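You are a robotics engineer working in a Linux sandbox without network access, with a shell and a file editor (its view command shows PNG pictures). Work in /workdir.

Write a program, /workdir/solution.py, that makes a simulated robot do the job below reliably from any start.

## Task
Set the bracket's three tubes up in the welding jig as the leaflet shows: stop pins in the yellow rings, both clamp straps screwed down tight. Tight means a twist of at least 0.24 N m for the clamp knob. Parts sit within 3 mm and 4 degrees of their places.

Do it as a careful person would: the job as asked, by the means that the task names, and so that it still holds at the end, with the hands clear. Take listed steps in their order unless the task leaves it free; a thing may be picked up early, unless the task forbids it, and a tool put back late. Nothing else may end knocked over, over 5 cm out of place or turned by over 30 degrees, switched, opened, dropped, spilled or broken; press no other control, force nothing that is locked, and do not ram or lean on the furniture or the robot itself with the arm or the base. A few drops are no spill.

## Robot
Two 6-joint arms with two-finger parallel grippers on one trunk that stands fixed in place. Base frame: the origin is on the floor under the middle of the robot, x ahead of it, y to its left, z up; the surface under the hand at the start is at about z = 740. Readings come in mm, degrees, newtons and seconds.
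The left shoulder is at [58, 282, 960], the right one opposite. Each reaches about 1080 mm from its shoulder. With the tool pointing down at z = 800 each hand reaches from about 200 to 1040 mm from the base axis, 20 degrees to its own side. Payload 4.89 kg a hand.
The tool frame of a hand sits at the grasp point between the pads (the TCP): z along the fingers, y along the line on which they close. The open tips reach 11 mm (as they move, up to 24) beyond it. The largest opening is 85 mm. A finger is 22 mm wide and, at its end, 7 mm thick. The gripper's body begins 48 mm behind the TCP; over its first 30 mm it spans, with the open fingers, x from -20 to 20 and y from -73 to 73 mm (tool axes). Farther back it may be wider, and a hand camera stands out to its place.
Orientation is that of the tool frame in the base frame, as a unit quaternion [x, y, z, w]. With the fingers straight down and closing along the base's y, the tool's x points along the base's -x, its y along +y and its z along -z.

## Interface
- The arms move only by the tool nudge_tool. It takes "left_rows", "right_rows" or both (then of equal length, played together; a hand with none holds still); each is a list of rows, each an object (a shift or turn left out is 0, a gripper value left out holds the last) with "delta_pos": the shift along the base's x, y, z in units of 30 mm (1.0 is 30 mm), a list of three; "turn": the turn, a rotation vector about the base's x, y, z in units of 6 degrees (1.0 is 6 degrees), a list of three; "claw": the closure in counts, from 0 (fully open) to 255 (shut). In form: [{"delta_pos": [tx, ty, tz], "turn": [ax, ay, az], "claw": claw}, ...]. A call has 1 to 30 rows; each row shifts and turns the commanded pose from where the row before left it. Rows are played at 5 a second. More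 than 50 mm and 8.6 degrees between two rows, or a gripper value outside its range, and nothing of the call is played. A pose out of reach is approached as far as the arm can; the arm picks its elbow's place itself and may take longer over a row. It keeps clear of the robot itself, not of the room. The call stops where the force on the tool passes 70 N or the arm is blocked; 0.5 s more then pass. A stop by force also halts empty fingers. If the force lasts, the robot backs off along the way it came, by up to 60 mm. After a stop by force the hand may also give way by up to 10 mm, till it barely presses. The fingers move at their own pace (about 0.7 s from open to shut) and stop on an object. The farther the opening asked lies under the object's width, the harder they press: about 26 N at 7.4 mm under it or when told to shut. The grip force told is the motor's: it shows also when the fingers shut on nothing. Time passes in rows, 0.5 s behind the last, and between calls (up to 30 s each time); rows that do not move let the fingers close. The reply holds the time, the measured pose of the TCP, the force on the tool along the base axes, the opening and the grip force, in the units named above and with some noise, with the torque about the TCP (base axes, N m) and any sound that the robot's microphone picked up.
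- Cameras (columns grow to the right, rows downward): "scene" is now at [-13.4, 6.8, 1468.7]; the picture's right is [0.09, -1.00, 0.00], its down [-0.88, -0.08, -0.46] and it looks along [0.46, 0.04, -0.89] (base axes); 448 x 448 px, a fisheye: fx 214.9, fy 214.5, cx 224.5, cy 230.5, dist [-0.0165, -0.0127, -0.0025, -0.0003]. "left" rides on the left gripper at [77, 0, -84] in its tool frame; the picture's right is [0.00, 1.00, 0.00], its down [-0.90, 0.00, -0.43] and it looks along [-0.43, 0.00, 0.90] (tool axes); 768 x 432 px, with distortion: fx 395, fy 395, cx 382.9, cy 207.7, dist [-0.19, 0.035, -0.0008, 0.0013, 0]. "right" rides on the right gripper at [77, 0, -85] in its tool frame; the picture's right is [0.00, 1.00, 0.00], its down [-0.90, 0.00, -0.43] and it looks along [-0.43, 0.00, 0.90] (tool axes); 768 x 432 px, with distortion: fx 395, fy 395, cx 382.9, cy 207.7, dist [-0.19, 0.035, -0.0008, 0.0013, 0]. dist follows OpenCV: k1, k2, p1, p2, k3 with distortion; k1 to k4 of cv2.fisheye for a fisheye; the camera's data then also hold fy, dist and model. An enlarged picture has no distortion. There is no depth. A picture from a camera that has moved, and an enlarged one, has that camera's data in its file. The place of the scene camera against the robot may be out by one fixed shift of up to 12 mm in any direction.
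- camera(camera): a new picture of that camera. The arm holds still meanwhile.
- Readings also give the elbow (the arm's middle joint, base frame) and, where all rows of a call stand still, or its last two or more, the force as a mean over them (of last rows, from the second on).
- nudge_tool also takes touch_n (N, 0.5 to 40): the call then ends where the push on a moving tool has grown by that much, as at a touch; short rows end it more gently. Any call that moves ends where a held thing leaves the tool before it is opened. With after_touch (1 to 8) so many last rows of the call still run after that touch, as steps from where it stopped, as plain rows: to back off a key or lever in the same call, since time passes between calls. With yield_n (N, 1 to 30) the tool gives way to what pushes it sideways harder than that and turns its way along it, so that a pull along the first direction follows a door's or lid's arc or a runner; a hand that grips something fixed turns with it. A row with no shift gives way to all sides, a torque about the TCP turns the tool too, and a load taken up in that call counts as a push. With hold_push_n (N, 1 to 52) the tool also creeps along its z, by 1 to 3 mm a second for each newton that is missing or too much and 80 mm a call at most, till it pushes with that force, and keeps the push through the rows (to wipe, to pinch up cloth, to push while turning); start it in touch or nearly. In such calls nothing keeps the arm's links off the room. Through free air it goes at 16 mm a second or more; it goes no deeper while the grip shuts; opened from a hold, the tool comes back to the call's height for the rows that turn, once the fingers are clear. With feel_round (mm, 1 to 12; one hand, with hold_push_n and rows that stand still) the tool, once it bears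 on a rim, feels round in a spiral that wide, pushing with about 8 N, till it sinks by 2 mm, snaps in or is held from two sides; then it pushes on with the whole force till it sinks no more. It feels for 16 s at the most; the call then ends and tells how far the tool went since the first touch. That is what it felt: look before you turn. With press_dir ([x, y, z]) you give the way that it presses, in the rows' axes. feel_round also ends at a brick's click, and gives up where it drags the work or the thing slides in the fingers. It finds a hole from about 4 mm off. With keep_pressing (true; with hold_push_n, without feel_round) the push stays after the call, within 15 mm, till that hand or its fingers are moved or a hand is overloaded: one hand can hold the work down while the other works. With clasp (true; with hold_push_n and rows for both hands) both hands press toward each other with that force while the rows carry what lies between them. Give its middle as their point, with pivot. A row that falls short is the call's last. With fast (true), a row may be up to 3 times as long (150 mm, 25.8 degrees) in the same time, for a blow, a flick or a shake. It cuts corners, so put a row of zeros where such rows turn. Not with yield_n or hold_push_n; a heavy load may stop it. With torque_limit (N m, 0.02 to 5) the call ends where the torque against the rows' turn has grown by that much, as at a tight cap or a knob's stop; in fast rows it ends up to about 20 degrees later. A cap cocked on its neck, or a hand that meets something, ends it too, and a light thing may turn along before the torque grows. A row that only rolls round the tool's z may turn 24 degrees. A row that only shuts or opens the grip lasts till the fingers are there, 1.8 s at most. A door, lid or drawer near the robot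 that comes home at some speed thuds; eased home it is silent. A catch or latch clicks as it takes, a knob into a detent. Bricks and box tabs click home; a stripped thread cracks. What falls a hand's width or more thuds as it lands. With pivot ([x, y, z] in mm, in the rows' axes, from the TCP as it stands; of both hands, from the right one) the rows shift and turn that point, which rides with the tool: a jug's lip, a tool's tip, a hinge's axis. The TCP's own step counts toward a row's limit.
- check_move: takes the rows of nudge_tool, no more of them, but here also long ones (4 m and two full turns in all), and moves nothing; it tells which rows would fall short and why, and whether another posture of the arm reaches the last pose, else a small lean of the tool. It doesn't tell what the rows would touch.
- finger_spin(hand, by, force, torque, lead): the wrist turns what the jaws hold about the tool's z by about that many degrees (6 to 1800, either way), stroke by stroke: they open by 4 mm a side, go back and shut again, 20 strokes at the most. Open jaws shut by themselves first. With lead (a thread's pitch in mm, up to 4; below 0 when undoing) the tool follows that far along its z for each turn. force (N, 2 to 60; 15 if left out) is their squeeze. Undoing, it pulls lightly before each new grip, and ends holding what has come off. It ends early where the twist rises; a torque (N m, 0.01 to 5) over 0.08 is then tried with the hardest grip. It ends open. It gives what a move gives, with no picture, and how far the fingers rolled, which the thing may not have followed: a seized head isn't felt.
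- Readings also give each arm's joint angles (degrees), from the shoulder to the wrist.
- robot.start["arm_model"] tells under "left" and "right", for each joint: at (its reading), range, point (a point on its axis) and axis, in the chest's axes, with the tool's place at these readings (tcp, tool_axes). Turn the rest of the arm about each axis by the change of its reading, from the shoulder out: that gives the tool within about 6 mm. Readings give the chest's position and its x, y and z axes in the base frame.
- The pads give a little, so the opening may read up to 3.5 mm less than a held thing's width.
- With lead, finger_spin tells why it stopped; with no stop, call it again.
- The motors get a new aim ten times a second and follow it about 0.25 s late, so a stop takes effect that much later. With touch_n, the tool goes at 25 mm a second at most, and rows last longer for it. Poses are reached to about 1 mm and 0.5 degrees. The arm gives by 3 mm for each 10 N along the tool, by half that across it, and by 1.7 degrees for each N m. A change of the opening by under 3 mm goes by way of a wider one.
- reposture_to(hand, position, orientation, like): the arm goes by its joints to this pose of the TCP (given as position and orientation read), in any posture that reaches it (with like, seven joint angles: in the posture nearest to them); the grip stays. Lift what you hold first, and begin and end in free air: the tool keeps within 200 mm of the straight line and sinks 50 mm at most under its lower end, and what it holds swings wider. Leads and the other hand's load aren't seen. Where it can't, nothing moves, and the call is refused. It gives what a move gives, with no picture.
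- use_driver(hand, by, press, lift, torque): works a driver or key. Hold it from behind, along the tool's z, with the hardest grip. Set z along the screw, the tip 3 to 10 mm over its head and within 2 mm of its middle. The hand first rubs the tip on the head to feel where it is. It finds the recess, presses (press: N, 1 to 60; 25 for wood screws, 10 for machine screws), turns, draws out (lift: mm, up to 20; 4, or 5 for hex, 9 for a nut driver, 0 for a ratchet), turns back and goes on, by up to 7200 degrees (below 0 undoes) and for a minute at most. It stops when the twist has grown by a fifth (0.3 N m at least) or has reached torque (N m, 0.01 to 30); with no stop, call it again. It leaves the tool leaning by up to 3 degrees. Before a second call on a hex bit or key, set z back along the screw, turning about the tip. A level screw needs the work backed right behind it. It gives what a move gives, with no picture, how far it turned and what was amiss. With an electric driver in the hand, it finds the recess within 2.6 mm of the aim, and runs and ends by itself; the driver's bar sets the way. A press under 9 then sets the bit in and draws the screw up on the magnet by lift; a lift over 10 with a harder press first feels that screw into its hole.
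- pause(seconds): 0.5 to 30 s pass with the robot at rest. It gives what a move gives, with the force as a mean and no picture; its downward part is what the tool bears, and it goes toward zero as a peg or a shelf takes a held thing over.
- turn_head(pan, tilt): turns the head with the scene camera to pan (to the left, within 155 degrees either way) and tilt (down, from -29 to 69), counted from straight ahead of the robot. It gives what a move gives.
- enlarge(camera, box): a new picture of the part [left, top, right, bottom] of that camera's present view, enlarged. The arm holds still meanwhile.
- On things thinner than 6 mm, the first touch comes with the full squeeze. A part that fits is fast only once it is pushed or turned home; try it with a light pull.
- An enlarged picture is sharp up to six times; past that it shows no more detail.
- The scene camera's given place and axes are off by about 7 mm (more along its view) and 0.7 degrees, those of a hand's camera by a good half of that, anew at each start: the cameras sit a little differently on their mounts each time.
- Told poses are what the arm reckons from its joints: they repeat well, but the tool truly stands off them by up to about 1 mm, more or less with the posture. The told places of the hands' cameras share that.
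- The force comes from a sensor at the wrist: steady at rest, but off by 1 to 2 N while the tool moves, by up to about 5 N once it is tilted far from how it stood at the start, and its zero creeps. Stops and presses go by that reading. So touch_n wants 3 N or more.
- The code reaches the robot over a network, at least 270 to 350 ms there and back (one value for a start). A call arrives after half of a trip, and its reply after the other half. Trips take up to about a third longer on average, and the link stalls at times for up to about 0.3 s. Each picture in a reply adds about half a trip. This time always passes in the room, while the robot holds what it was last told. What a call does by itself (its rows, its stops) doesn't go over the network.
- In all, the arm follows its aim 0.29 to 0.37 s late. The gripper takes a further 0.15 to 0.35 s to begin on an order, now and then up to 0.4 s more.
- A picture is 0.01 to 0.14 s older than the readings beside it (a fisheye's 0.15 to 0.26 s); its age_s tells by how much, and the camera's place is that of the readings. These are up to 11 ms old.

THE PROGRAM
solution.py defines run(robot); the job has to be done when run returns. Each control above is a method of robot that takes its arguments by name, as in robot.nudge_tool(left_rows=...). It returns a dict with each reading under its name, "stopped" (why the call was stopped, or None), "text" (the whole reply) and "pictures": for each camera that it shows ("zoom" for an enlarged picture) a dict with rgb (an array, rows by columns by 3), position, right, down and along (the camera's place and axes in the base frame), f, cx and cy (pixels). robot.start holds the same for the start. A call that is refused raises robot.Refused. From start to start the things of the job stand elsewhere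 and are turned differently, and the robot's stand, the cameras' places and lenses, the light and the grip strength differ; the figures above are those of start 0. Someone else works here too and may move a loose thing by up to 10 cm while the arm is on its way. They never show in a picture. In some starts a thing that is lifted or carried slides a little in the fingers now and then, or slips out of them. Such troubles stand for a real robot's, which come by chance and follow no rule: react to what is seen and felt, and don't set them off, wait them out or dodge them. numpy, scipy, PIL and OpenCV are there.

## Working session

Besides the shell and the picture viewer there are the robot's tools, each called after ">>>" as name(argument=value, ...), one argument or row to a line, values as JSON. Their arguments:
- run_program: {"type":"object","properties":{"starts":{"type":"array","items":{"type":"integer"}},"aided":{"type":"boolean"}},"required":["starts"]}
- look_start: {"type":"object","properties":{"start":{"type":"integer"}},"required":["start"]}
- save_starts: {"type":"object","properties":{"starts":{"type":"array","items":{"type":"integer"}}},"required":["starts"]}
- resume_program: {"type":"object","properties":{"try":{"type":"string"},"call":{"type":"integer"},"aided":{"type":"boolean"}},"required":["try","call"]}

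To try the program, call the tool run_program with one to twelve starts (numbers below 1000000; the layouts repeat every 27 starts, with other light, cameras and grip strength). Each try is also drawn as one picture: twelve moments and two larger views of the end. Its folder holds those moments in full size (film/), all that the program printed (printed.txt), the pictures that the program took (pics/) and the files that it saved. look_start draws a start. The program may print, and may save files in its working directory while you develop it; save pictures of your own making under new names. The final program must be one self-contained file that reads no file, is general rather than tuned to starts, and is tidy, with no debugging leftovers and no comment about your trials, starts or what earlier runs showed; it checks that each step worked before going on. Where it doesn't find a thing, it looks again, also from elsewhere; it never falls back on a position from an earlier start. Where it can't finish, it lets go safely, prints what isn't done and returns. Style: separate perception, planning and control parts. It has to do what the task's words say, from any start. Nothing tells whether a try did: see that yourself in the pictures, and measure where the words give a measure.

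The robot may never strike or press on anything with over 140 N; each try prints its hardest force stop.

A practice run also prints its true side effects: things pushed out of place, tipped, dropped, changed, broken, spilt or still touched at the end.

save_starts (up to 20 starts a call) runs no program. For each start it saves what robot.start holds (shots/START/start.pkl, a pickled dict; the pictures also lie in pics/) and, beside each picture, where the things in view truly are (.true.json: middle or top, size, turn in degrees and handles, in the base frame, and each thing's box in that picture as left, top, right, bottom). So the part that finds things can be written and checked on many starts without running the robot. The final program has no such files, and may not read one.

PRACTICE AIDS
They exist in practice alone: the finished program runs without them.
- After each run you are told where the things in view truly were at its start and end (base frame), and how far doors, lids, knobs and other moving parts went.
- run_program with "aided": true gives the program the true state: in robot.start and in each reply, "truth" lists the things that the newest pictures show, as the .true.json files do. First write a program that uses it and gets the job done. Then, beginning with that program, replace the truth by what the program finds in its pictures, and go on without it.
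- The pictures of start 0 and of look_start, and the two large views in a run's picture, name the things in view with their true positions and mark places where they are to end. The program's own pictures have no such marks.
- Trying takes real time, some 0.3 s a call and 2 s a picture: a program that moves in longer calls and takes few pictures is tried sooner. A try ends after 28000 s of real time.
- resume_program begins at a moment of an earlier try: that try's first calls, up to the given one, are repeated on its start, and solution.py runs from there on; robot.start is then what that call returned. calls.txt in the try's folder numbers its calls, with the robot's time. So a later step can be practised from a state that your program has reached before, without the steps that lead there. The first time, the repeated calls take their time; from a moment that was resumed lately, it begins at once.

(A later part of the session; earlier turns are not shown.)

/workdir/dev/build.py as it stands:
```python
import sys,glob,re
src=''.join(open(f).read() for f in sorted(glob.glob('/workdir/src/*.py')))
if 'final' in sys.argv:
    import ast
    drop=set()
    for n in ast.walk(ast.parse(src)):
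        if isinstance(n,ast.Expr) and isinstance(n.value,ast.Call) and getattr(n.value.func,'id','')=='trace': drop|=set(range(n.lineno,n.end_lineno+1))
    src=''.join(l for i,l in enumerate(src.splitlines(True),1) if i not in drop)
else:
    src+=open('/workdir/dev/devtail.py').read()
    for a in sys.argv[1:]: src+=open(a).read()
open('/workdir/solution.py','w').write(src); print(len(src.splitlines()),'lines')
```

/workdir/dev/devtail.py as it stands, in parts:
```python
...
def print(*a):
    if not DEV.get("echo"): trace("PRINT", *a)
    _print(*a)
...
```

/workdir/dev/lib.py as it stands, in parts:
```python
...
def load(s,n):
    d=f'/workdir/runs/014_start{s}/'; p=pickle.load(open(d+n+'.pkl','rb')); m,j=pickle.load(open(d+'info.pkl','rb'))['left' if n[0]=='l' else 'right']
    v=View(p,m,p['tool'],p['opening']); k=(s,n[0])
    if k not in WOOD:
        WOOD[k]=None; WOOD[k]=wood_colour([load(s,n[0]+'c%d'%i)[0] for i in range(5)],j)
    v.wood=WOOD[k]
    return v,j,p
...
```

>>> run_program(
  starts=[58,33,34,52],
  aided=true,
)

```text
start 58: the program ran to its end; ended at 785 s after 281 calls; force stops 0; side effects: none; picture: runs/046_start58/film.png
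truly, at the start (base frame, mm): long leg tube middle [744.0, 211.0, 752.0], turned 173.0 degrees; short leg tube middle [788.0, 328.0, 752.0], turned 167.0 degrees; mitred brace middle [659.0, -8.0, 752.0], turned -78.0 degrees; stop pin middle [849.0, -263.0, 764.0], turned -13.0 degrees; stop pin middle [634.0, -157.0, 764.0], turned 117.0 degrees; stop pin middle [932.0, -497.0, 764.0], turned -120.0 degrees; clamp strap middle [753.0, -291.0, 758.0], turned 1.0 degrees; clamp strap middle [697.0, -374.0, 751.0], turned -20.0 degrees; clamp knob middle [694.0, -223.0, 752.0], turned -84.0 degrees; clamp knob middle [809.0, -468.0, 752.0], turned 69.0 degrees
truly, at the end (base frame, mm): long leg tube middle [744.0, 211.0, 752.0], turned 173.0 degrees; short leg tube middle [839.0, 266.0, 752.0], turned 167.0 degrees; mitred brace middle [944.0, 338.0, 752.0], turned -169.0 degrees; stop pin middle [849.0, -263.0, 764.0], turned -13.0 degrees; clamp strap middle [753.0, -291.0, 758.0], turned 1.0 degrees; clamp strap middle [694.0, -383.0, 744.0], turned -20.0 degrees; clamp knob middle [694.0, -223.0, 752.0], turned -84.0 degrees
staged 1 [(array([914., 428., 752.]), array([-0., -0.,  1.]), 'TRUE-this [-0.6  0.6  0.2] yaw 0 tilt 90')]
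trouble Mishap('the brace has been moved')
staged -1 [(array([914., 428., 752.]), array([-0., -0.,  1.]), 'TRUE-this [-0.8  0.8  0.2] yaw 0 tilt 90')]
   tipped [(array([913., 402., 752.]), array([-0.2,  1. , -0. ]), 'TRUE-this [-0.9  1.   0.2] yaw -0 tilt 0')]
staged 1 [(array([638., 397., 752.]), array([0., 0., 1.]), 'TRUE-this [-0.5  0.6  0.2] yaw 1 tilt 90')]
   tipped [(array([886., 402., 752.]), array([-0.2,  1. , -0. ]), 'TRUE-this [-1.6  0.   0.2] yaw 0 tilt 180')]
staged -1 [(array([943., 401., 752.]), array([ 0., -0., -1.]), 'TRUE-this [-0.9  0.9  0.2] yaw 0 tilt 90')]
   tipped [(array([823., 430., 752.]), array([-0.2,  1. ,  0. ]), 'TRUE-this [-0.6  0.1  0.2] yaw 0 tilt 180')]
staged 1 [(array([792., 427., 752.]), array([0., 0., 1.]), 'TRUE-this [-0.   0.2  0.2] yaw 0 tilt 90')]
   tipped [(array([944., 371., 752.]), array([-0.2,  1. ,  0. ]), 'TRUE-this [-1.2  0.8  0.2] yaw 0 tilt 180')]
staged -1 [(array([912., 371., 752.]), array([ 0., -0., -1.]), 'TRUE-this [-0.7  1.1  0.2] yaw -0 tilt 90')]
   tipped [(array([945., 337., 752.]), array([ 0.2, -1. , -0. ]), 'TRUE-this [-1.1  1.5  0.2] yaw -0 tilt 0')]
trouble the fingers shut to 0 mm, which is not the clamp strap

start 33: the program ran to its end; ended at 758 s after 279 calls; force stops 0; side effects: none; picture: runs/046_start33/film.png
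truly, at the start (base frame, mm): long leg tube middle [782.0, 267.0, 752.0], turned -165.0 degrees; short leg tube middle [765.0, 508.0, 752.0], turned -164.0 degrees; mitred brace middle [744.0, 377.0, 752.0], turned -21.0 degrees; stop pin middle [863.0, -152.0, 752.0], turned 177.0 degrees; stop pin middle [663.0, -37.0, 764.0], turned 49.0 degrees; stop pin middle [1014.0, -119.0, 764.0], turned -178.0 degrees; clamp strap middle [716.0, -140.0, 744.0], turned 7.0 degrees; clamp strap middle [697.0, -266.0, 754.0], turned 1.0 degrees; clamp knob middle [845.0, -293.0, 752.0], turned -60.0 degrees; clamp knob middle [760.0, -345.0, 752.0], turned 25.0 degrees
truly, at the end (base frame, mm): long leg tube middle [782.0, 267.0, 752.0], turned -165.0 degrees; short leg tube middle [765.0, 508.0, 752.0], turned -164.0 degrees; mitred brace middle [883.0, 380.0, 752.0], turned 23.0 degrees; stop pin middle [863.0, -152.0, 752.0], turned 177.0 degrees; stop pin middle [663.0, -37.0, 764.0], turned 49.0 degrees; clamp strap middle [716.0, -140.0, 744.0], turned 7.0 degrees; clamp strap middle [697.0, -266.0, 754.0], turned 1.0 degrees; clamp knob middle [760.0, -345.0, 752.0], turned 25.0 degrees; jig leaflet middle [1089.0, 157.0, 873.0], turned -84.0 degrees
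staged 1 [(array([793., 409., 752.]), array([-0., -0.,  1.]), 'TRUE-this [-0.4 -1.   0.1] yaw -0 tilt 90')]
   tipped [(array([762., 352., 752.]), array([-0.4,  0.9, -0. ]), 'TRUE-this [ 0.6 -0.8  0.1] yaw -0 tilt 0')]
staged -1 [(array([702., 322., 752.]), array([ 0., -0., -1.]), 'TRUE-this [-0.5 -0.6  0.1] yaw -0 tilt 90')]
   tipped [(array([703., 321., 752.]), array([ 0.4, -0.9, -0. ]), 'TRUE-this [0.2 0.4 0.1] yaw -0 tilt 180')]
staged 1 [(array([702., 322., 752.]), array([-0.,  0.,  1.]), 'TRUE-this [-0.  -0.3  0.1] yaw 0 tilt 90')]
   tipped [(array([704., 380., 752.]), array([-0.4, -0.9, -0. ]), 'TRUE-this [ 0.1 -0.2  0.1] yaw 0 tilt 180')]
staged -1 [(array([704., 381., 752.]), array([-0.,  0., -1.]), 'TRUE-this [-0.4 -0.1  0.1] yaw 0 tilt 90')]
   tipped [(array([945., 467., 752.]), array([ 0.4, -0.9, -0. ]), 'TRUE-this [-0.8 -0.1  0.1] yaw 0 tilt 180')]
staged 1 [(array([702., 352., 752.]), array([0., 0., 1.]), 'TRUE-this [0.4 0.4 0.1] yaw -0 tilt 90')]
   tipped [(array([795., 439., 752.]), array([ 0.4, -0.9, -0. ]), 'TRUE-this [-0.2 -0.3  0.1] yaw -0 tilt 180')]
staged -1 [(array([794., 438., 752.]), array([ 0.,  0., -1.]), 'TRUE-this [-0.2 -1.   0.1] yaw -0 tilt 90')]
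   tipped [(array([883., 380., 752.]), array([ 0.4, -0.9,  0. ]), 'TRUE-this [0.4 0.3 0.1] yaw 0 tilt 180')]

start 34: the program ran to its end; ended at 758 s after 283 calls; force stops 0; side effects: none; picture: runs/046_start34/film.png
truly, at the start (base frame, mm): long leg tube middle [868.0, 153.0, 752.0], turned -18.0 degrees; short leg tube middle [881.0, 281.0, 752.0], turned -24.0 degrees; mitred brace middle [672.0, 225.0, 752.0], turned 118.0 degrees; stop pin middle [967.0, -117.0, 764.0], turned -19.0 degrees; stop pin middle [846.0, -304.0, 764.0], turned 130.0 degrees; stop pin middle [747.0, -412.0, 764.0], turned -46.0 degrees; clamp strap middle [668.0, -249.0, 744.0], turned 8.0 degrees; clamp strap middle [764.0, -362.0, 758.0], turned 1.0 degrees; clamp knob middle [703.0, -511.0, 752.0], turned 137.0 degrees; clamp knob middle [637.0, -474.0, 752.0], turned 140.0 degrees
truly, at the end (base frame, mm): long leg tube middle [868.0, 153.0, 752.0], turned -18.0 degrees; short leg tube middle [881.0, 281.0, 752.0], turned -24.0 degrees; mitred brace middle [856.0, 426.0, 752.0], turned -156.0 degrees; stop pin middle [846.0, -304.0, 764.0], turned 130.0 degrees; stop pin middle [747.0, -412.0, 764.0], turned -46.0 degrees; clamp strap middle [668.0, -249.0, 744.0], turned 8.0 degrees; clamp strap middle [764.0, -362.0, 758.0], turned 1.0 degrees; clamp knob middle [703.0, -511.0, 752.0], turned 137.0 degrees; clamp knob middle [637.0, -474.0, 752.0], turned 140.0 degrees
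staged 1 [(array([766., 365., 752.]), array([0., 0., 1.]), 'TRUE-this [0.4 0.9 0.3] yaw 0 tilt 90')]
   tipped [(array([794., 401., 752.]), array([-0.5,  0.9, -0. ]), 'TRUE-this [-0.8 -0.5  0.3] yaw 0 tilt 180')]
staged -1 [(array([793., 399., 752.]), array([-0., -0., -1.]), 'TRUE-this [-0.5 -0.1  0.3] yaw 1 tilt 90')]
   tipped [(array([704., 278., 752.]), array([0.3, 0.9, 0. ]), 'TRUE-this [-1.  -0.5  0.3] yaw 0 tilt 180')]
staged 1 [(array([702., 278., 752.]), array([-0., -0.,  1.]), 'TRUE-this [0.3 0.4 0.3] yaw 0 tilt 90')]
   tipped [(array([733., 279., 752.]), array([-0.3, -0.9, -0. ]), 'TRUE-this [0.1 0.9 0.3] yaw -1 tilt 0')]
staged -1 [(array([735., 284., 752.]), array([-0.,  0., -1.]), 'TRUE-this [0.1 0.5 0.3] yaw -0 tilt 90')]
trouble Mishap('the brace slipped out of the fingers')
staged 1 [(array([732., 276., 752.]), array([ 0., -0.,  1.]), 'TRUE-this [-0.1  0.5  0.3] yaw 0 tilt 90')]
   tipped [(array([735., 282., 752.]), array([-0.3, -0.9, -0. ]), 'TRUE-this [-0.6  1.2  0.3] yaw -0 tilt 0')]
staged -1 [(array([736., 283., 752.]), array([ 0., -0., -1.]), 'TRUE-this [-0.2  0.6  0.3] yaw 0 tilt 90')]
   tipped [(array([856., 425., 752.]), array([ 0.4, -0.9, -0. ]), 'TRUE-this [-0.3  1.1  0.3] yaw -1 tilt 0')]

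start 52: the program ran to its end; ended at 627 s after 245 calls; force stops 0; side effects: none; picture: runs/046_start52/film.png
truly, at the start (base frame, mm): long leg tube middle [876.0, 215.0, 752.0], turned 164.0 degrees; short leg tube middle [944.0, 396.0, 752.0], turned 176.0 degrees; mitred brace middle [770.0, 323.0, 752.0], turned -179.0 degrees; stop pin middle [741.0, -369.0, 764.0], turned -59.0 degrees; stop pin middle [929.0, -421.0, 764.0], turned 147.0 degrees; stop pin middle [901.0, -222.0, 764.0], turned -167.0 degrees; clamp strap middle [766.0, -201.0, 751.0], turned 21.0 degrees; clamp strap middle [804.0, -309.0, 758.0], turned 0.0 degrees; clamp knob middle [863.0, -376.0, 752.0], turned -113.0 degrees; clamp knob middle [796.0, -475.0, 752.0], turned 68.0 degrees
truly, at the end (base frame, mm): long leg tube middle [876.0, 215.0, 752.0], turned 164.0 degrees; short leg tube middle [944.0, 396.0, 752.0], turned 176.0 degrees; mitred brace middle [723.0, 521.0, 752.0], turned -110.0 degrees; stop pin middle [741.0, -369.0, 764.0], turned -59.0 degrees; stop pin middle [929.0, -421.0, 764.0], turned 147.0 degrees; stop pin middle [901.0, -222.0, 764.0], turned -167.0 degrees; clamp strap middle [766.0, -201.0, 751.0], turned 21.0 degrees; clamp strap middle [804.0, -309.0, 758.0], turned 0.0 degrees; clamp knob middle [863.0, -376.0, 752.0], turned -113.0 degrees; clamp knob middle [796.0, -475.0, 752.0], turned 68.0 degrees
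staged 1 [(array([752., 450., 752.]), array([-0.,  0.,  1.]), 'TRUE-this [0.5 0.5 0.1] yaw 1 tilt 90')]
   tipped [(array([753., 451., 752.]), array([-0.7,  0.7, -0. ]), 'TRUE-this [-0.5 -0.6  0.1] yaw 0 tilt 180')]
staged -1 [(array([752., 450., 752.]), array([-0., -0., -1.]), 'TRUE-this [-0.6  0.6  0.1] yaw 0 tilt 90')]
   tipped [(array([753., 451., 752.]), array([ 0.7, -0.7, -0. ]), 'TRUE-this [-0.9 -0.2  0.1] yaw 0 tilt 0')]
staged 1 [(array([751., 450., 752.]), array([-0.,  0.,  1.]), 'TRUE-this [ 0.5 -0.1  0.1] yaw 0 tilt 90')]
   tipped [(array([753., 452., 752.]), array([-0.7,  0.7, -0. ]), 'TRUE-this [ 0.2 -0.5  0.1] yaw 0 tilt 180')]
staged -1 [(array([752., 451., 752.]), array([ 0., -0., -1.]), 'TRUE-this [0.3 0.3 0.1] yaw 0 tilt 90')]
trouble Mishap('the brace slipped out of the fingers')
staged 1 [(array([752., 451., 752.]), array([-0., -0., -1.]), 'TRUE-this [0.1 0.1 0.1] yaw 0 tilt 90')]
trouble Mishap('the brace has been moved')
staged -1 [(array([751., 373., 752.]), array([-0., -0., -1.]), 'TRUE-this [-0.1  0.2  0.1] yaw 0 tilt 90')]
trouble Mishap('the brace slipped out of the fingers')
```

```bash
cd /workdir && for s in 34 52 58; do grep -B3 "trouble" runs/046_start$s/trace.txt | cut -c1-190; echo; done; python - <<'EOF'
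import pickle,numpy as np
from scipy.spatial.transform import Rotation
np.set_printoptions(suppress=True,precision=2,linewidth=220)
for s in (34,52):
    st,log=pickle.load(open(f'runs/046_start{s}/log.pkl','rb'))
    for i,(n,kw,o) in enumerate(log):
        if 'left the tool' in (o.get('stopped') or ''):
            for j in (i-1,i):
                n,kw,o=log[j]; R=Rotation.from_quat(o['left_orientation']).as_matrix()
                print(s,j+1,len(kw.get('left_rows',[])),o['left_position'],'z',R[:,2],'y',R[:,1],o['left_wrist_force'],o['left_gripper_width'],(o['stopped'] or '')[:60])
EOF
```

```text
[189] pick brace [735.  283.6 752.2] 0 left False 8.7 tilt 0 corr [-0.5  0.   0.5] 1.0 TRUE-this [ 0.5  0.4 -0.1] yaw -0 tilt 90
[192] close True 0.98 [  0.  113.9  24.1 113.9] [ 0.3  0.3 -0.1]
[195] STOP stopped in row 8 (left hand): the held thing left the tool; the commanded pose is now the measured one
[195] PRINT trouble Mishap('the brace slipped out of the fingers')

[185] pick brace [751.8 450.7 752.4] 0 left False 9.8 tilt 0 corr [0.5 0.4 0.3] 1.0 TRUE-this [-0.3 -0.2 -0.1] yaw 0 tilt 90
[188] close True 0.99 [  0.  119.5  24.  119.8] [ 0.2  0.5 -0.4]
[190] STOP stopped in row 5 (left hand): the held thing left the tool; the commanded pose is now the measured one
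[190] PRINT trouble Mishap('the brace slipped out of the fingers')
[205] PRINT staged 1 [(array([752., 451., 752.]), array([-0., -0., -1.]), 'TRUE-this [0.1 0.1 0.1] yaw 0 tilt 90')]
[211] pick brace [752.  450.6 752.4] 0 left False 9.8 tilt 0 corr [0.1 0.2 0.5] 1.0 TRUE-this [-0.1  0.2 -0.3] yaw 0 tilt 90
[215] close False 0.0 [ 24.1 102.8   0.  102.9] [0. 0. 0.]
[215] PRINT trouble Mishap('the brace has been moved')
--
[231] pick brace [750.8 373.3 752.4] 0 left False 8.8 tilt 0 corr [ 0.1 -0.6  0.5] 1.0 TRUE-this [ 0.1  0.3 -0.4] yaw 0 tilt 90
[235] close True 0.99 [ 24.1 115.4   0.  117.8] [-0.1 -0.1 -0.4]
[238] STOP stopped in row 19 (left hand): the held thing left the tool; the commanded pose is now the measured one
[238] PRINT trouble Mishap('the brace slipped out of the fingers')

[61] PRINT staged 1 [(array([914., 428., 752.]), array([-0., -0.,  1.]), 'TRUE-this [-0.6  0.6  0.2] yaw 0 tilt 90')]
[67] pick brace [913.6 428.3 752.3] 0 left False 9.1 tilt 0 corr [ 0.8  0.  -0.1] 0.93 TRUE-this [-1.4  0.6  0.3] yaw 0 tilt 90
[70] close False 0.89 [23.9 81.1 24.  81.3] [-0.2 -0.1 -0.2]
[70] PRINT trouble Mishap('the brace has been moved')
--
[267] PRINT    tipped [(array([945., 337., 752.]), array([ 0.2, -1. , -0. ]), 'TRUE-this [-1.1  1.5  0.2] yaw -0 tilt 0')]
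[274] pick clamp strap [ 697.2 -374.6  750.3] 36 right False 7.9 tilt 0 corr [-0.3 -0.  -0.2] 1.0 TRUE-this [0.1 0.6 0.4] yaw 0 tilt 36
[277] close True 1.0 [22.8 88.9 26.1 83.9] [ 0.2  0.  -0.2]
[278] PRINT trouble the fingers shut to 0 mm, which is not the clamp strap

34 194 5 [734.2, 283.2, 798.7] z [ 0.01  0.   -1.  ] y [0.32 0.95 0.  ] [-0.1, -0.6, -2.6] 24.9 
34 195 19 [735.5, 295.3, 882.0] z [ 0.02 -0.16 -0.99] y [ 0.19  0.97 -0.16] [-0.2, 0.7, -0.5] 0.0 stopped in row 8 (left hand): the held thing left the tool; 
52 189 1 [762.8, 460.6, 782.5] z [-0.  0. -1.] y [-0.7   0.72  0.  ] [0.5, -0.4, 0.5] 24.8 
52 190 5 [762.9, 459.7, 798.3] z [-0.  0. -1.] y [-0.7   0.72  0.01] [0.2, -0.4, -0.2] 0.0 stopped in row 5 (left hand): the held thing left the tool; 
52 237 5 [752.3, 373.0, 799.2] z [ 0. -0. -1.] y [-0.69  0.72 -0.  ] [0.1, 0.4, -2.4] 24.8 
52 238 19 [753.8, 461.5, 876.0] z [ 0.02  0.83 -0.55] y [0.01 0.55 0.83] [1.0, 3.0, 0.3] 0.0 stopped in row 19 (left hand): the held thing left the tool;
```

```bash
cd /workdir && python dev/build.py final && python dev/lint.py; awk 'length>120' solution.py; grep -n "trace\|truth\|DEV" solution.py; export OMP_NUM_THREADS=1; (python dev/pl.py 4 10 24 25 > dev/pl_a.out 2>&1 &); python dev/pl2.py 5 14 4 6 7; sleep 10; cat dev/pl_a.out; cp solution.py bak/final_047.py; md5sum solution.py; cp -r src bak/src_047
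```

```text
2123 lines
undefined set()
blank runs []
18 7 clamp strap 90 [934 268] 1s l* c8 t0/57 | l c4 t0/0
3 6 clamp strap 90 [695 316] 1s l* c8 t0/57 | l c6 t10/10
8 4 brace -90 [775 339] 0s l* c9 t0/57 | l c2 t0/0
19 4 brace -90 [ 698 -388] 1s r* c9 t0/57 | r c3 t0/0
23 4 brace -90 [790 310] 0s l* c9 t0/57 | l c3 t10/10
22 4 brace -90 [819 402] 0s l* c9 t0/57 | l c2 t0/0
16 7 clamp strap 90 [776 466] 1s l* c8 t0/57 | l c4 t0/0
11 6 clamp strap 90 [1022  438] 0s l* c12 t30/62 | l c8 t20/20
8 7 clamp strap 90 [733 358] 0s l* c8 t0/57 | l c4 t0/0
18 6 clamp strap 90 [646 236] 0s l* c8 t0/57 | l c8 t20/20
15 4 brace 90 [707 341] 0s l* c9 t0/57 | l c2 t0/0
14 6 clamp strap 90 [ 691 -347] 1s r* c8 t0/57 | r c5 t10/10
12 6 clamp strap 90 [919 411] 0s l* c7 t0/57 | l c4 t0/0
9 6 clamp strap 90 [836 337] 0s l* c8 t0/57 | l c5 t10/10
4 [813 -50] 6s pin:r c1 t10/10 pin:r c0 t0/0 long:r c4 t10/10 short:l c3 t0/0 brace:l c4 t0/0 pin:r c1 t0/0 strap:r c1 t0/0 strap:r* c8 t0/57 strap:r c8 t57/0 knob:r c0 t0/0 [r 0 330] knob:r c1 t0/0 [l 0 330]
10 [813 -50] 6s pin:r c1 t10/10 pin:r c0 t0/0 long:r c5 t20/20 short:l c3 t0/0 brace:l c2 t0/0 pin:r c2 t0/0 strap:r c2 t0/0 strap:r* c7 t0/57 strap:r c8 t57/0 knob:r c0 t0/0 [r 0 330] knob:r c1 t0/0 [l 0 330]
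24 [863 -50] 4s pin:r c1 t10/10 pin:r c1 t0/0 long:r c12 t40/40 short:l c3 t0/0 brace:l c2 t10/10 pin:r c4 t10/10 strap:r c1 t0/0 strap:r* c7 t0/57 strap:r c8 t57/0 knob:r c0 t0/0 [r 0 330] knob:r c14 t40/40 [r 0 330]
804fc2fdefce22090a7b89adead2b884  solution.py
```

```bash
cd /workdir && md5sum solution.py bak/final_047.py && wc -l solution.py && ls
```

```text
804fc2fdefce22090a7b89adead2b884  solution.py
804fc2fdefce22090a7b89adead2b884  bak/final_047.py
2123 solution.py
bak
dev
pics
runs
shots
solution.py
src
start0
```

>>> run_program(
  starts=[81000,81001,81002,81003,81004,81005,81006,81007],
)

```text
start 81000: the program ran to its end; ended at 1326 s after 473 calls; force stops 0; side effects: none; picture: runs/047_start81000/film.png
truly, at the start (base frame, mm): long leg tube middle [818.0, 164.0, 752.0], turned 160.0 degrees; short leg tube middle [1004.0, 315.0, 752.0], turned 9.0 degrees; mitred brace middle [885.0, 388.0, 752.0], turned 172.0 degrees; stop pin middle [1026.0, -366.0, 764.0], turned 26.0 degrees; stop pin middle [825.0, -236.0, 752.0], turned 20.0 degrees; stop pin middle [764.0, -228.0, 764.0], turned -41.0 degrees; clamp strap middle [808.0, -284.0, 758.0], turned -3.0 degrees; clamp strap middle [768.0, -383.0, 744.0], turned -20.0 degrees; clamp knob middle [692.0, -284.0, 752.0], turned 17.0 degrees; clamp knob middle [688.0, -113.0, 752.0], turned -60.0 degrees
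truly, at the end (base frame, mm): long leg tube middle [938.0, -63.0, 768.0], turned -90.0 degrees; short leg tube middle [837.0, 50.0, 768.0], turned 0.0 degrees; mitred brace middle [881.0, -7.0, 768.0], turned -45.0 degrees; stop pin middle [813.0, 75.0, 766.0], turned 62.0 degrees; stop pin middle [863.0, -26.0, 766.0], turned 36.0 degrees; stop pin middle [963.0, -125.0, 766.0], turned -25.0 degrees; clamp strap middle [901.0, -157.0, 785.0], turned 0.0 degrees; clamp strap middle [778.0, 13.0, 785.0], turned -90.0 degrees; clamp knob middle [900.0, -157.0, 801.0], turned 2.0 degrees; clamp knob middle [778.0, 12.0, 801.0], turned -79.0 degrees
The knob on the long tube's strap is tight at 0.51 N m.
The knob on the short tube's strap is tight at 0.51 N m.
The bracket is set up and both knobs are tight.

start 81001: the program ran to its end; ended at 1245 s after 448 calls; force stops 0; side effects: none; picture: runs/047_start81001/film.png
truly, at the start (base frame, mm): long leg tube middle [721.0, 145.0, 752.0], turned -5.0 degrees; short leg tube middle [939.0, 241.0, 752.0], turned 115.0 degrees; mitred brace middle [770.0, 368.0, 752.0], turned -166.0 degrees; stop pin middle [850.0, -249.0, 764.0], turned 18.0 degrees; stop pin middle [952.0, -203.0, 764.0], turned -112.0 degrees; stop pin middle [1020.0, -452.0, 764.0], turned -172.0 degrees; clamp strap middle [757.0, -278.0, 758.0], turned -9.0 degrees; clamp strap middle [764.0, -338.0, 758.0], turned 0.0 degrees; clamp knob middle [669.0, -89.0, 752.0], turned -129.0 degrees; clamp knob middle [645.0, -341.0, 752.0], turned 98.0 degrees
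truly, at the end (base frame, mm): long leg tube middle [888.0, -63.0, 768.0], turned 90.0 degrees; short leg tube middle [788.0, 50.0, 768.0], turned 0.0 degrees; mitred brace middle [831.0, -7.0, 768.0], turned -45.0 degrees; stop pin middle [913.0, -125.0, 766.0], turned 29.0 degrees; stop pin middle [763.0, 75.0, 766.0], turned -92.0 degrees; stop pin middle [813.0, -25.0, 766.0], turned -110.0 degrees; clamp strap middle [729.0, 12.0, 785.0], turned 90.0 degrees; clamp strap middle [850.0, -157.0, 785.0], turned 0.0 degrees; clamp knob middle [728.0, 12.0, 801.0], turned -129.0 degrees; clamp knob middle [850.0, -157.0, 801.0], turned 90.0 degrees
The knob on the long tube's strap is tight at 0.48 N m.
The knob on the short tube's strap is tight at 0.43 N m.
The bracket is set up and both knobs are tight.

start 81002: the program ran to its end; ended at 1285 s after 477 calls; force stops 0; side effects: none; picture: runs/047_start81002/film.png
truly, at the start (base frame, mm): long leg tube middle [745.0, 228.0, 752.0], turned 171.0 degrees; short leg tube middle [836.0, 324.0, 752.0], turned 24.0 degrees; mitred brace middle [743.0, 468.0, 752.0], turned 30.0 degrees; stop pin middle [1004.0, -224.0, 764.0], turned 132.0 degrees; stop pin middle [637.0, -282.0, 764.0], turned 36.0 degrees; stop pin middle [810.0, -375.0, 764.0], turned 40.0 degrees; clamp strap middle [758.0, -235.0, 758.0], turned 0.0 degrees; clamp strap middle [760.0, -294.0, 758.0], turned -10.0 degrees; clamp knob middle [654.0, -362.0, 752.0], turned 3.0 degrees; clamp knob middle [638.0, -88.0, 752.0], turned 100.0 degrees
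truly, at the end (base frame, mm): long leg tube middle [888.0, -13.0, 768.0], turned 90.0 degrees; short leg tube middle [788.0, 100.0, 768.0], turned 0.0 degrees; mitred brace middle [831.0, 43.0, 768.0], turned -44.0 degrees; stop pin middle [813.0, 25.0, 766.0], turned 172.0 degrees; stop pin middle [913.0, -76.0, 766.0], turned 50.0 degrees; stop pin middle [763.0, 125.0, 766.0], turned 71.0 degrees; clamp strap middle [851.0, -108.0, 785.0], turned 1.0 degrees; clamp strap middle [728.0, 62.0, 785.0], turned 90.0 degrees; clamp knob middle [850.0, -107.0, 801.0], turned -8.0 degrees; clamp knob middle [728.0, 62.0, 801.0], turned 78.0 degrees
Trouble: the clamp knob slipped out of the fingers.
The knob on the long tube's strap is tight at 0.49 N m.
The knob on the short tube's strap is tight at 0.56 N m.
The bracket is set up and both knobs are tight.

start 81003: the program ran to its end; ended at 1226 s after 455 calls; force stops 0; side effects: none; picture: runs/047_start81003/film.png
truly, at the start (base frame, mm): long leg tube middle [741.0, 256.0, 752.0], turned -14.0 degrees; short leg tube middle [864.0, 423.0, 752.0], turned 6.0 degrees; mitred brace middle [710.0, 351.0, 752.0], turned 4.0 degrees; stop pin middle [850.0, -339.0, 764.0], turned -75.0 degrees; stop pin middle [1054.0, -368.0, 764.0], turned 134.0 degrees; stop pin middle [676.0, -192.0, 764.0], turned -95.0 degrees; clamp strap middle [767.0, -191.0, 744.0], turned -4.0 degrees; clamp strap middle [757.0, -295.0, 758.0], turned -7.0 degrees; clamp knob middle [761.0, -439.0, 752.0], turned 70.0 degrees; clamp knob middle [621.0, -114.0, 752.0], turned -9.0 degrees
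truly, at the end (base frame, mm): long leg tube middle [888.0, -13.0, 768.0], turned -90.0 degrees; short leg tube middle [788.0, 100.0, 768.0], turned 0.0 degrees; mitred brace middle [831.0, 43.0, 768.0], turned -45.0 degrees; stop pin middle [763.0, 125.0, 766.0], turned -34.0 degrees; stop pin middle [813.0, 25.0, 766.0], turned -179.0 degrees; stop pin middle [913.0, -76.0, 766.0], turned -87.0 degrees; clamp strap middle [728.0, 61.0, 785.0], turned 90.0 degrees; clamp strap middle [851.0, -107.0, 785.0], turned 0.0 degrees; clamp knob middle [728.0, 62.0, 801.0], turned 70.0 degrees; clamp knob middle [850.0, -107.0, 801.0], turned -38.0 degrees
The knob on the long tube's strap is tight at 0.44 N m.
The knob on the short tube's strap is tight at 0.44 N m.
The bracket is set up and both knobs are tight.

start 81004: the program ran to its end; ended at 1279 s after 473 calls; force stops 0; side effects: none; picture: runs/047_start81004/film.png
truly, at the start (base frame, mm): long leg tube middle [744.0, 211.0, 752.0], turned 173.0 degrees; short leg tube middle [788.0, 328.0, 752.0], turned 167.0 degrees; mitred brace middle [659.0, -9.0, 752.0], turned -78.0 degrees; stop pin middle [849.0, -264.0, 764.0], turned -13.0 degrees; stop pin middle [634.0, -157.0, 764.0], turned 117.0 degrees; stop pin middle [932.0, -497.0, 764.0], turned -120.0 degrees; clamp strap middle [753.0, -291.0, 758.0], turned 1.0 degrees; clamp strap middle [697.0, -374.0, 751.0], turned -20.0 degrees; clamp knob middle [694.0, -223.0, 752.0], turned -84.0 degrees; clamp knob middle [809.0, -468.0, 752.0], turned 69.0 degrees
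truly, at the end (base frame, mm): long leg tube middle [888.0, -63.0, 768.0], turned -90.0 degrees; short leg tube middle [787.0, 50.0, 768.0], turned 179.0 degrees; mitred brace middle [831.0, -7.0, 768.0], turned -44.0 degrees; stop pin middle [763.0, 75.0, 766.0], turned 9.0 degrees; stop pin middle [813.0, -26.0, 766.0], turned 153.0 degrees; stop pin middle [913.0, -126.0, 766.0], turned -84.0 degrees; clamp strap middle [850.0, -158.0, 785.0], turned 0.0 degrees; clamp strap middle [728.0, 12.0, 785.0], turned 90.0 degrees; clamp knob middle [728.0, 12.0, 801.0], turned -164.0 degrees; clamp knob middle [850.0, -157.0, 801.0], turned 60.0 degrees
Trouble: the fingers shut to 0 mm, which is not the clamp strap.
The knob on the long tube's strap is tight at 0.53 N m.
The knob on the short tube's strap is tight at 0.45 N m.
The bracket is set up and both knobs are tight.

start 81005: the program ran to its end; ended at 1285 s after 472 calls; force stops 0; side effects: none; picture: runs/047_start81005/film.png
truly, at the start (base frame, mm): long leg tube middle [789.0, 269.0, 752.0], turned 9.0 degrees; short leg tube middle [878.0, 454.0, 752.0], turned -172.0 degrees; mitred brace middle [829.0, 349.0, 752.0], turned -2.0 degrees; stop pin middle [1004.0, -180.0, 764.0], turned 101.0 degrees; stop pin middle [816.0, -338.0, 764.0], turned 151.0 degrees; clamp strap middle [723.0, -140.0, 744.0], turned 9.0 degrees; clamp strap middle [763.0, -289.0, 744.0], turned 3.0 degrees; clamp knob middle [672.0, -197.0, 752.0], turned 169.0 degrees; clamp knob middle [658.0, -276.0, 752.0], turned 39.0 degrees
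truly, at the end (base frame, mm): long leg tube middle [888.0, 37.0, 768.0], turned -90.0 degrees; short leg tube middle [788.0, 150.0, 768.0], turned 180.0 degrees; mitred brace middle [831.0, 93.0, 768.0], turned -45.0 degrees; stop pin middle [813.0, 74.0, 766.0], turned 132.0 degrees; stop pin middle [763.0, 175.0, 766.0], turned 131.0 degrees; stop pin middle [913.0, -25.0, 766.0], turned 164.0 degrees; clamp strap middle [729.0, 113.0, 785.0], turned -90.0 degrees; clamp strap middle [851.0, -58.0, 785.0], turned 0.0 degrees; clamp knob middle [850.0, -57.0, 801.0], turned 145.0 degrees; clamp knob middle [728.0, 112.0, 801.0], turned 27.0 degrees
Trouble: the clamp strap slipped out of the fingers.
The knob on the long tube's strap is tight at 0.51 N m.
The knob on the short tube's strap is tight at 0.43 N m.
The bracket is set up and both knobs are tight.

start 81006: the program ran to its end; ended at 1315 s after 475 calls; force stops 0; side effects: none; picture: runs/047_start81006/film.png
truly, at the start (base frame, mm): long leg tube middle [782.0, 267.0, 752.0], turned -165.0 degrees; short leg tube middle [765.0, 508.0, 752.0], turned -164.0 degrees; mitred brace middle [744.0, 377.0, 752.0], turned -21.0 degrees; stop pin middle [863.0, -152.0, 752.0], turned 177.0 degrees; stop pin middle [663.0, -37.0, 764.0], turned 49.0 degrees; stop pin middle [1014.0, -119.0, 764.0], turned -178.0 degrees; clamp strap middle [716.0, -140.0, 744.0], turned 7.0 degrees; clamp strap middle [697.0, -266.0, 754.0], turned 1.0 degrees; clamp knob middle [845.0, -293.0, 752.0], turned -60.0 degrees; clamp knob middle [760.0, -345.0, 752.0], turned 25.0 degrees
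truly, at the end (base frame, mm): long leg tube middle [888.0, 37.0, 768.0], turned 90.0 degrees; short leg tube middle [787.0, 150.0, 768.0], turned 180.0 degrees; mitred brace middle [831.0, 94.0, 768.0], turned -44.0 degrees; stop pin middle [814.0, 75.0, 766.0], turned -34.0 degrees; stop pin middle [914.0, -26.0, 766.0], turned 34.0 degrees; stop pin middle [763.0, 175.0, 766.0], turned -164.0 degrees; clamp strap middle [729.0, 112.0, 785.0], turned 90.0 degrees; clamp strap middle [851.0, -57.0, 785.0], turned 0.0 degrees; clamp knob middle [728.0, 112.0, 801.0], turned -66.0 degrees; clamp knob middle [850.0, -57.0, 801.0], turned 17.0 degrees
The knob on the long tube's strap is tight at 0.57 N m.
The knob on the short tube's strap is tight at 0.53 N m.
The bracket is set up and both knobs are tight.

start 81007: the program ran to its end; ended at 1324 s after 492 calls; force stops 0; side effects: none; picture: runs/047_start81007/film.png
truly, at the start (base frame, mm): long leg tube middle [868.0, 153.0, 752.0], turned -18.0 degrees; short leg tube middle [881.0, 282.0, 752.0], turned -24.0 degrees; mitred brace middle [672.0, 226.0, 752.0], turned 118.0 degrees; stop pin middle [967.0, -117.0, 764.0], turned -19.0 degrees; stop pin middle [846.0, -304.0, 764.0], turned 130.0 degrees; stop pin middle [748.0, -412.0, 764.0], turned -46.0 degrees; clamp strap middle [668.0, -248.0, 744.0], turned 8.0 degrees; clamp strap middle [764.0, -362.0, 758.0], turned 1.0 degrees; clamp knob middle [703.0, -511.0, 752.0], turned 137.0 degrees; clamp knob middle [638.0, -474.0, 752.0], turned 140.0 degrees
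truly, at the end (base frame, mm): long leg tube middle [888.0, -63.0, 768.0], turned -90.0 degrees; short leg tube middle [787.0, 50.0, 768.0], turned 0.0 degrees; mitred brace middle [831.0, -6.0, 768.0], turned -44.0 degrees; stop pin middle [763.0, 75.0, 766.0], turned 5.0 degrees; stop pin middle [913.0, -125.0, 766.0], turned 153.0 degrees; stop pin middle [813.0, -25.0, 766.0], turned 164.0 degrees; clamp strap middle [728.0, 12.0, 785.0], turned 90.0 degrees; clamp strap middle [851.0, -156.0, 785.0], turned 0.0 degrees; clamp knob middle [728.0, 13.0, 801.0], turned 142.0 degrees; clamp knob middle [851.0, -157.0, 801.0], turned 143.0 degrees
Trouble: the stop pin is no longer where it was.
Trouble: the brace stuck 5 mm over its seat.
The knob on the long tube's strap is tight at 0.44 N m.
The knob on the short tube's strap is tight at 0.43 N m.
The bracket is set up and both knobs are tight.
```

```bash
cd /workdir && ls runs/047_start81007 && cat runs/047_start81007/printed.txt && grep -il "blocked" runs/047_*/*.txt; head -5 runs/047_start81007/calls.txt | cut -c1-300
```

```text
calls.txt
film
film.png
pics
printed.txt
solution.py
Trouble: the stop pin is no longer where it was.
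Trouble: the brace stuck 5 mm over its seat.
The knob on the long tube's strap is tight at 0.44 N m.
The knob on the short tube's strap is tight at 0.43 N m.
The bracket is set up and both knobs are tight.
1 3.4 s nudge_tool
2 6.7 s nudge_tool
3 7.1 s camera
4 9.2 s nudge_tool
5 9.6 s camera
```

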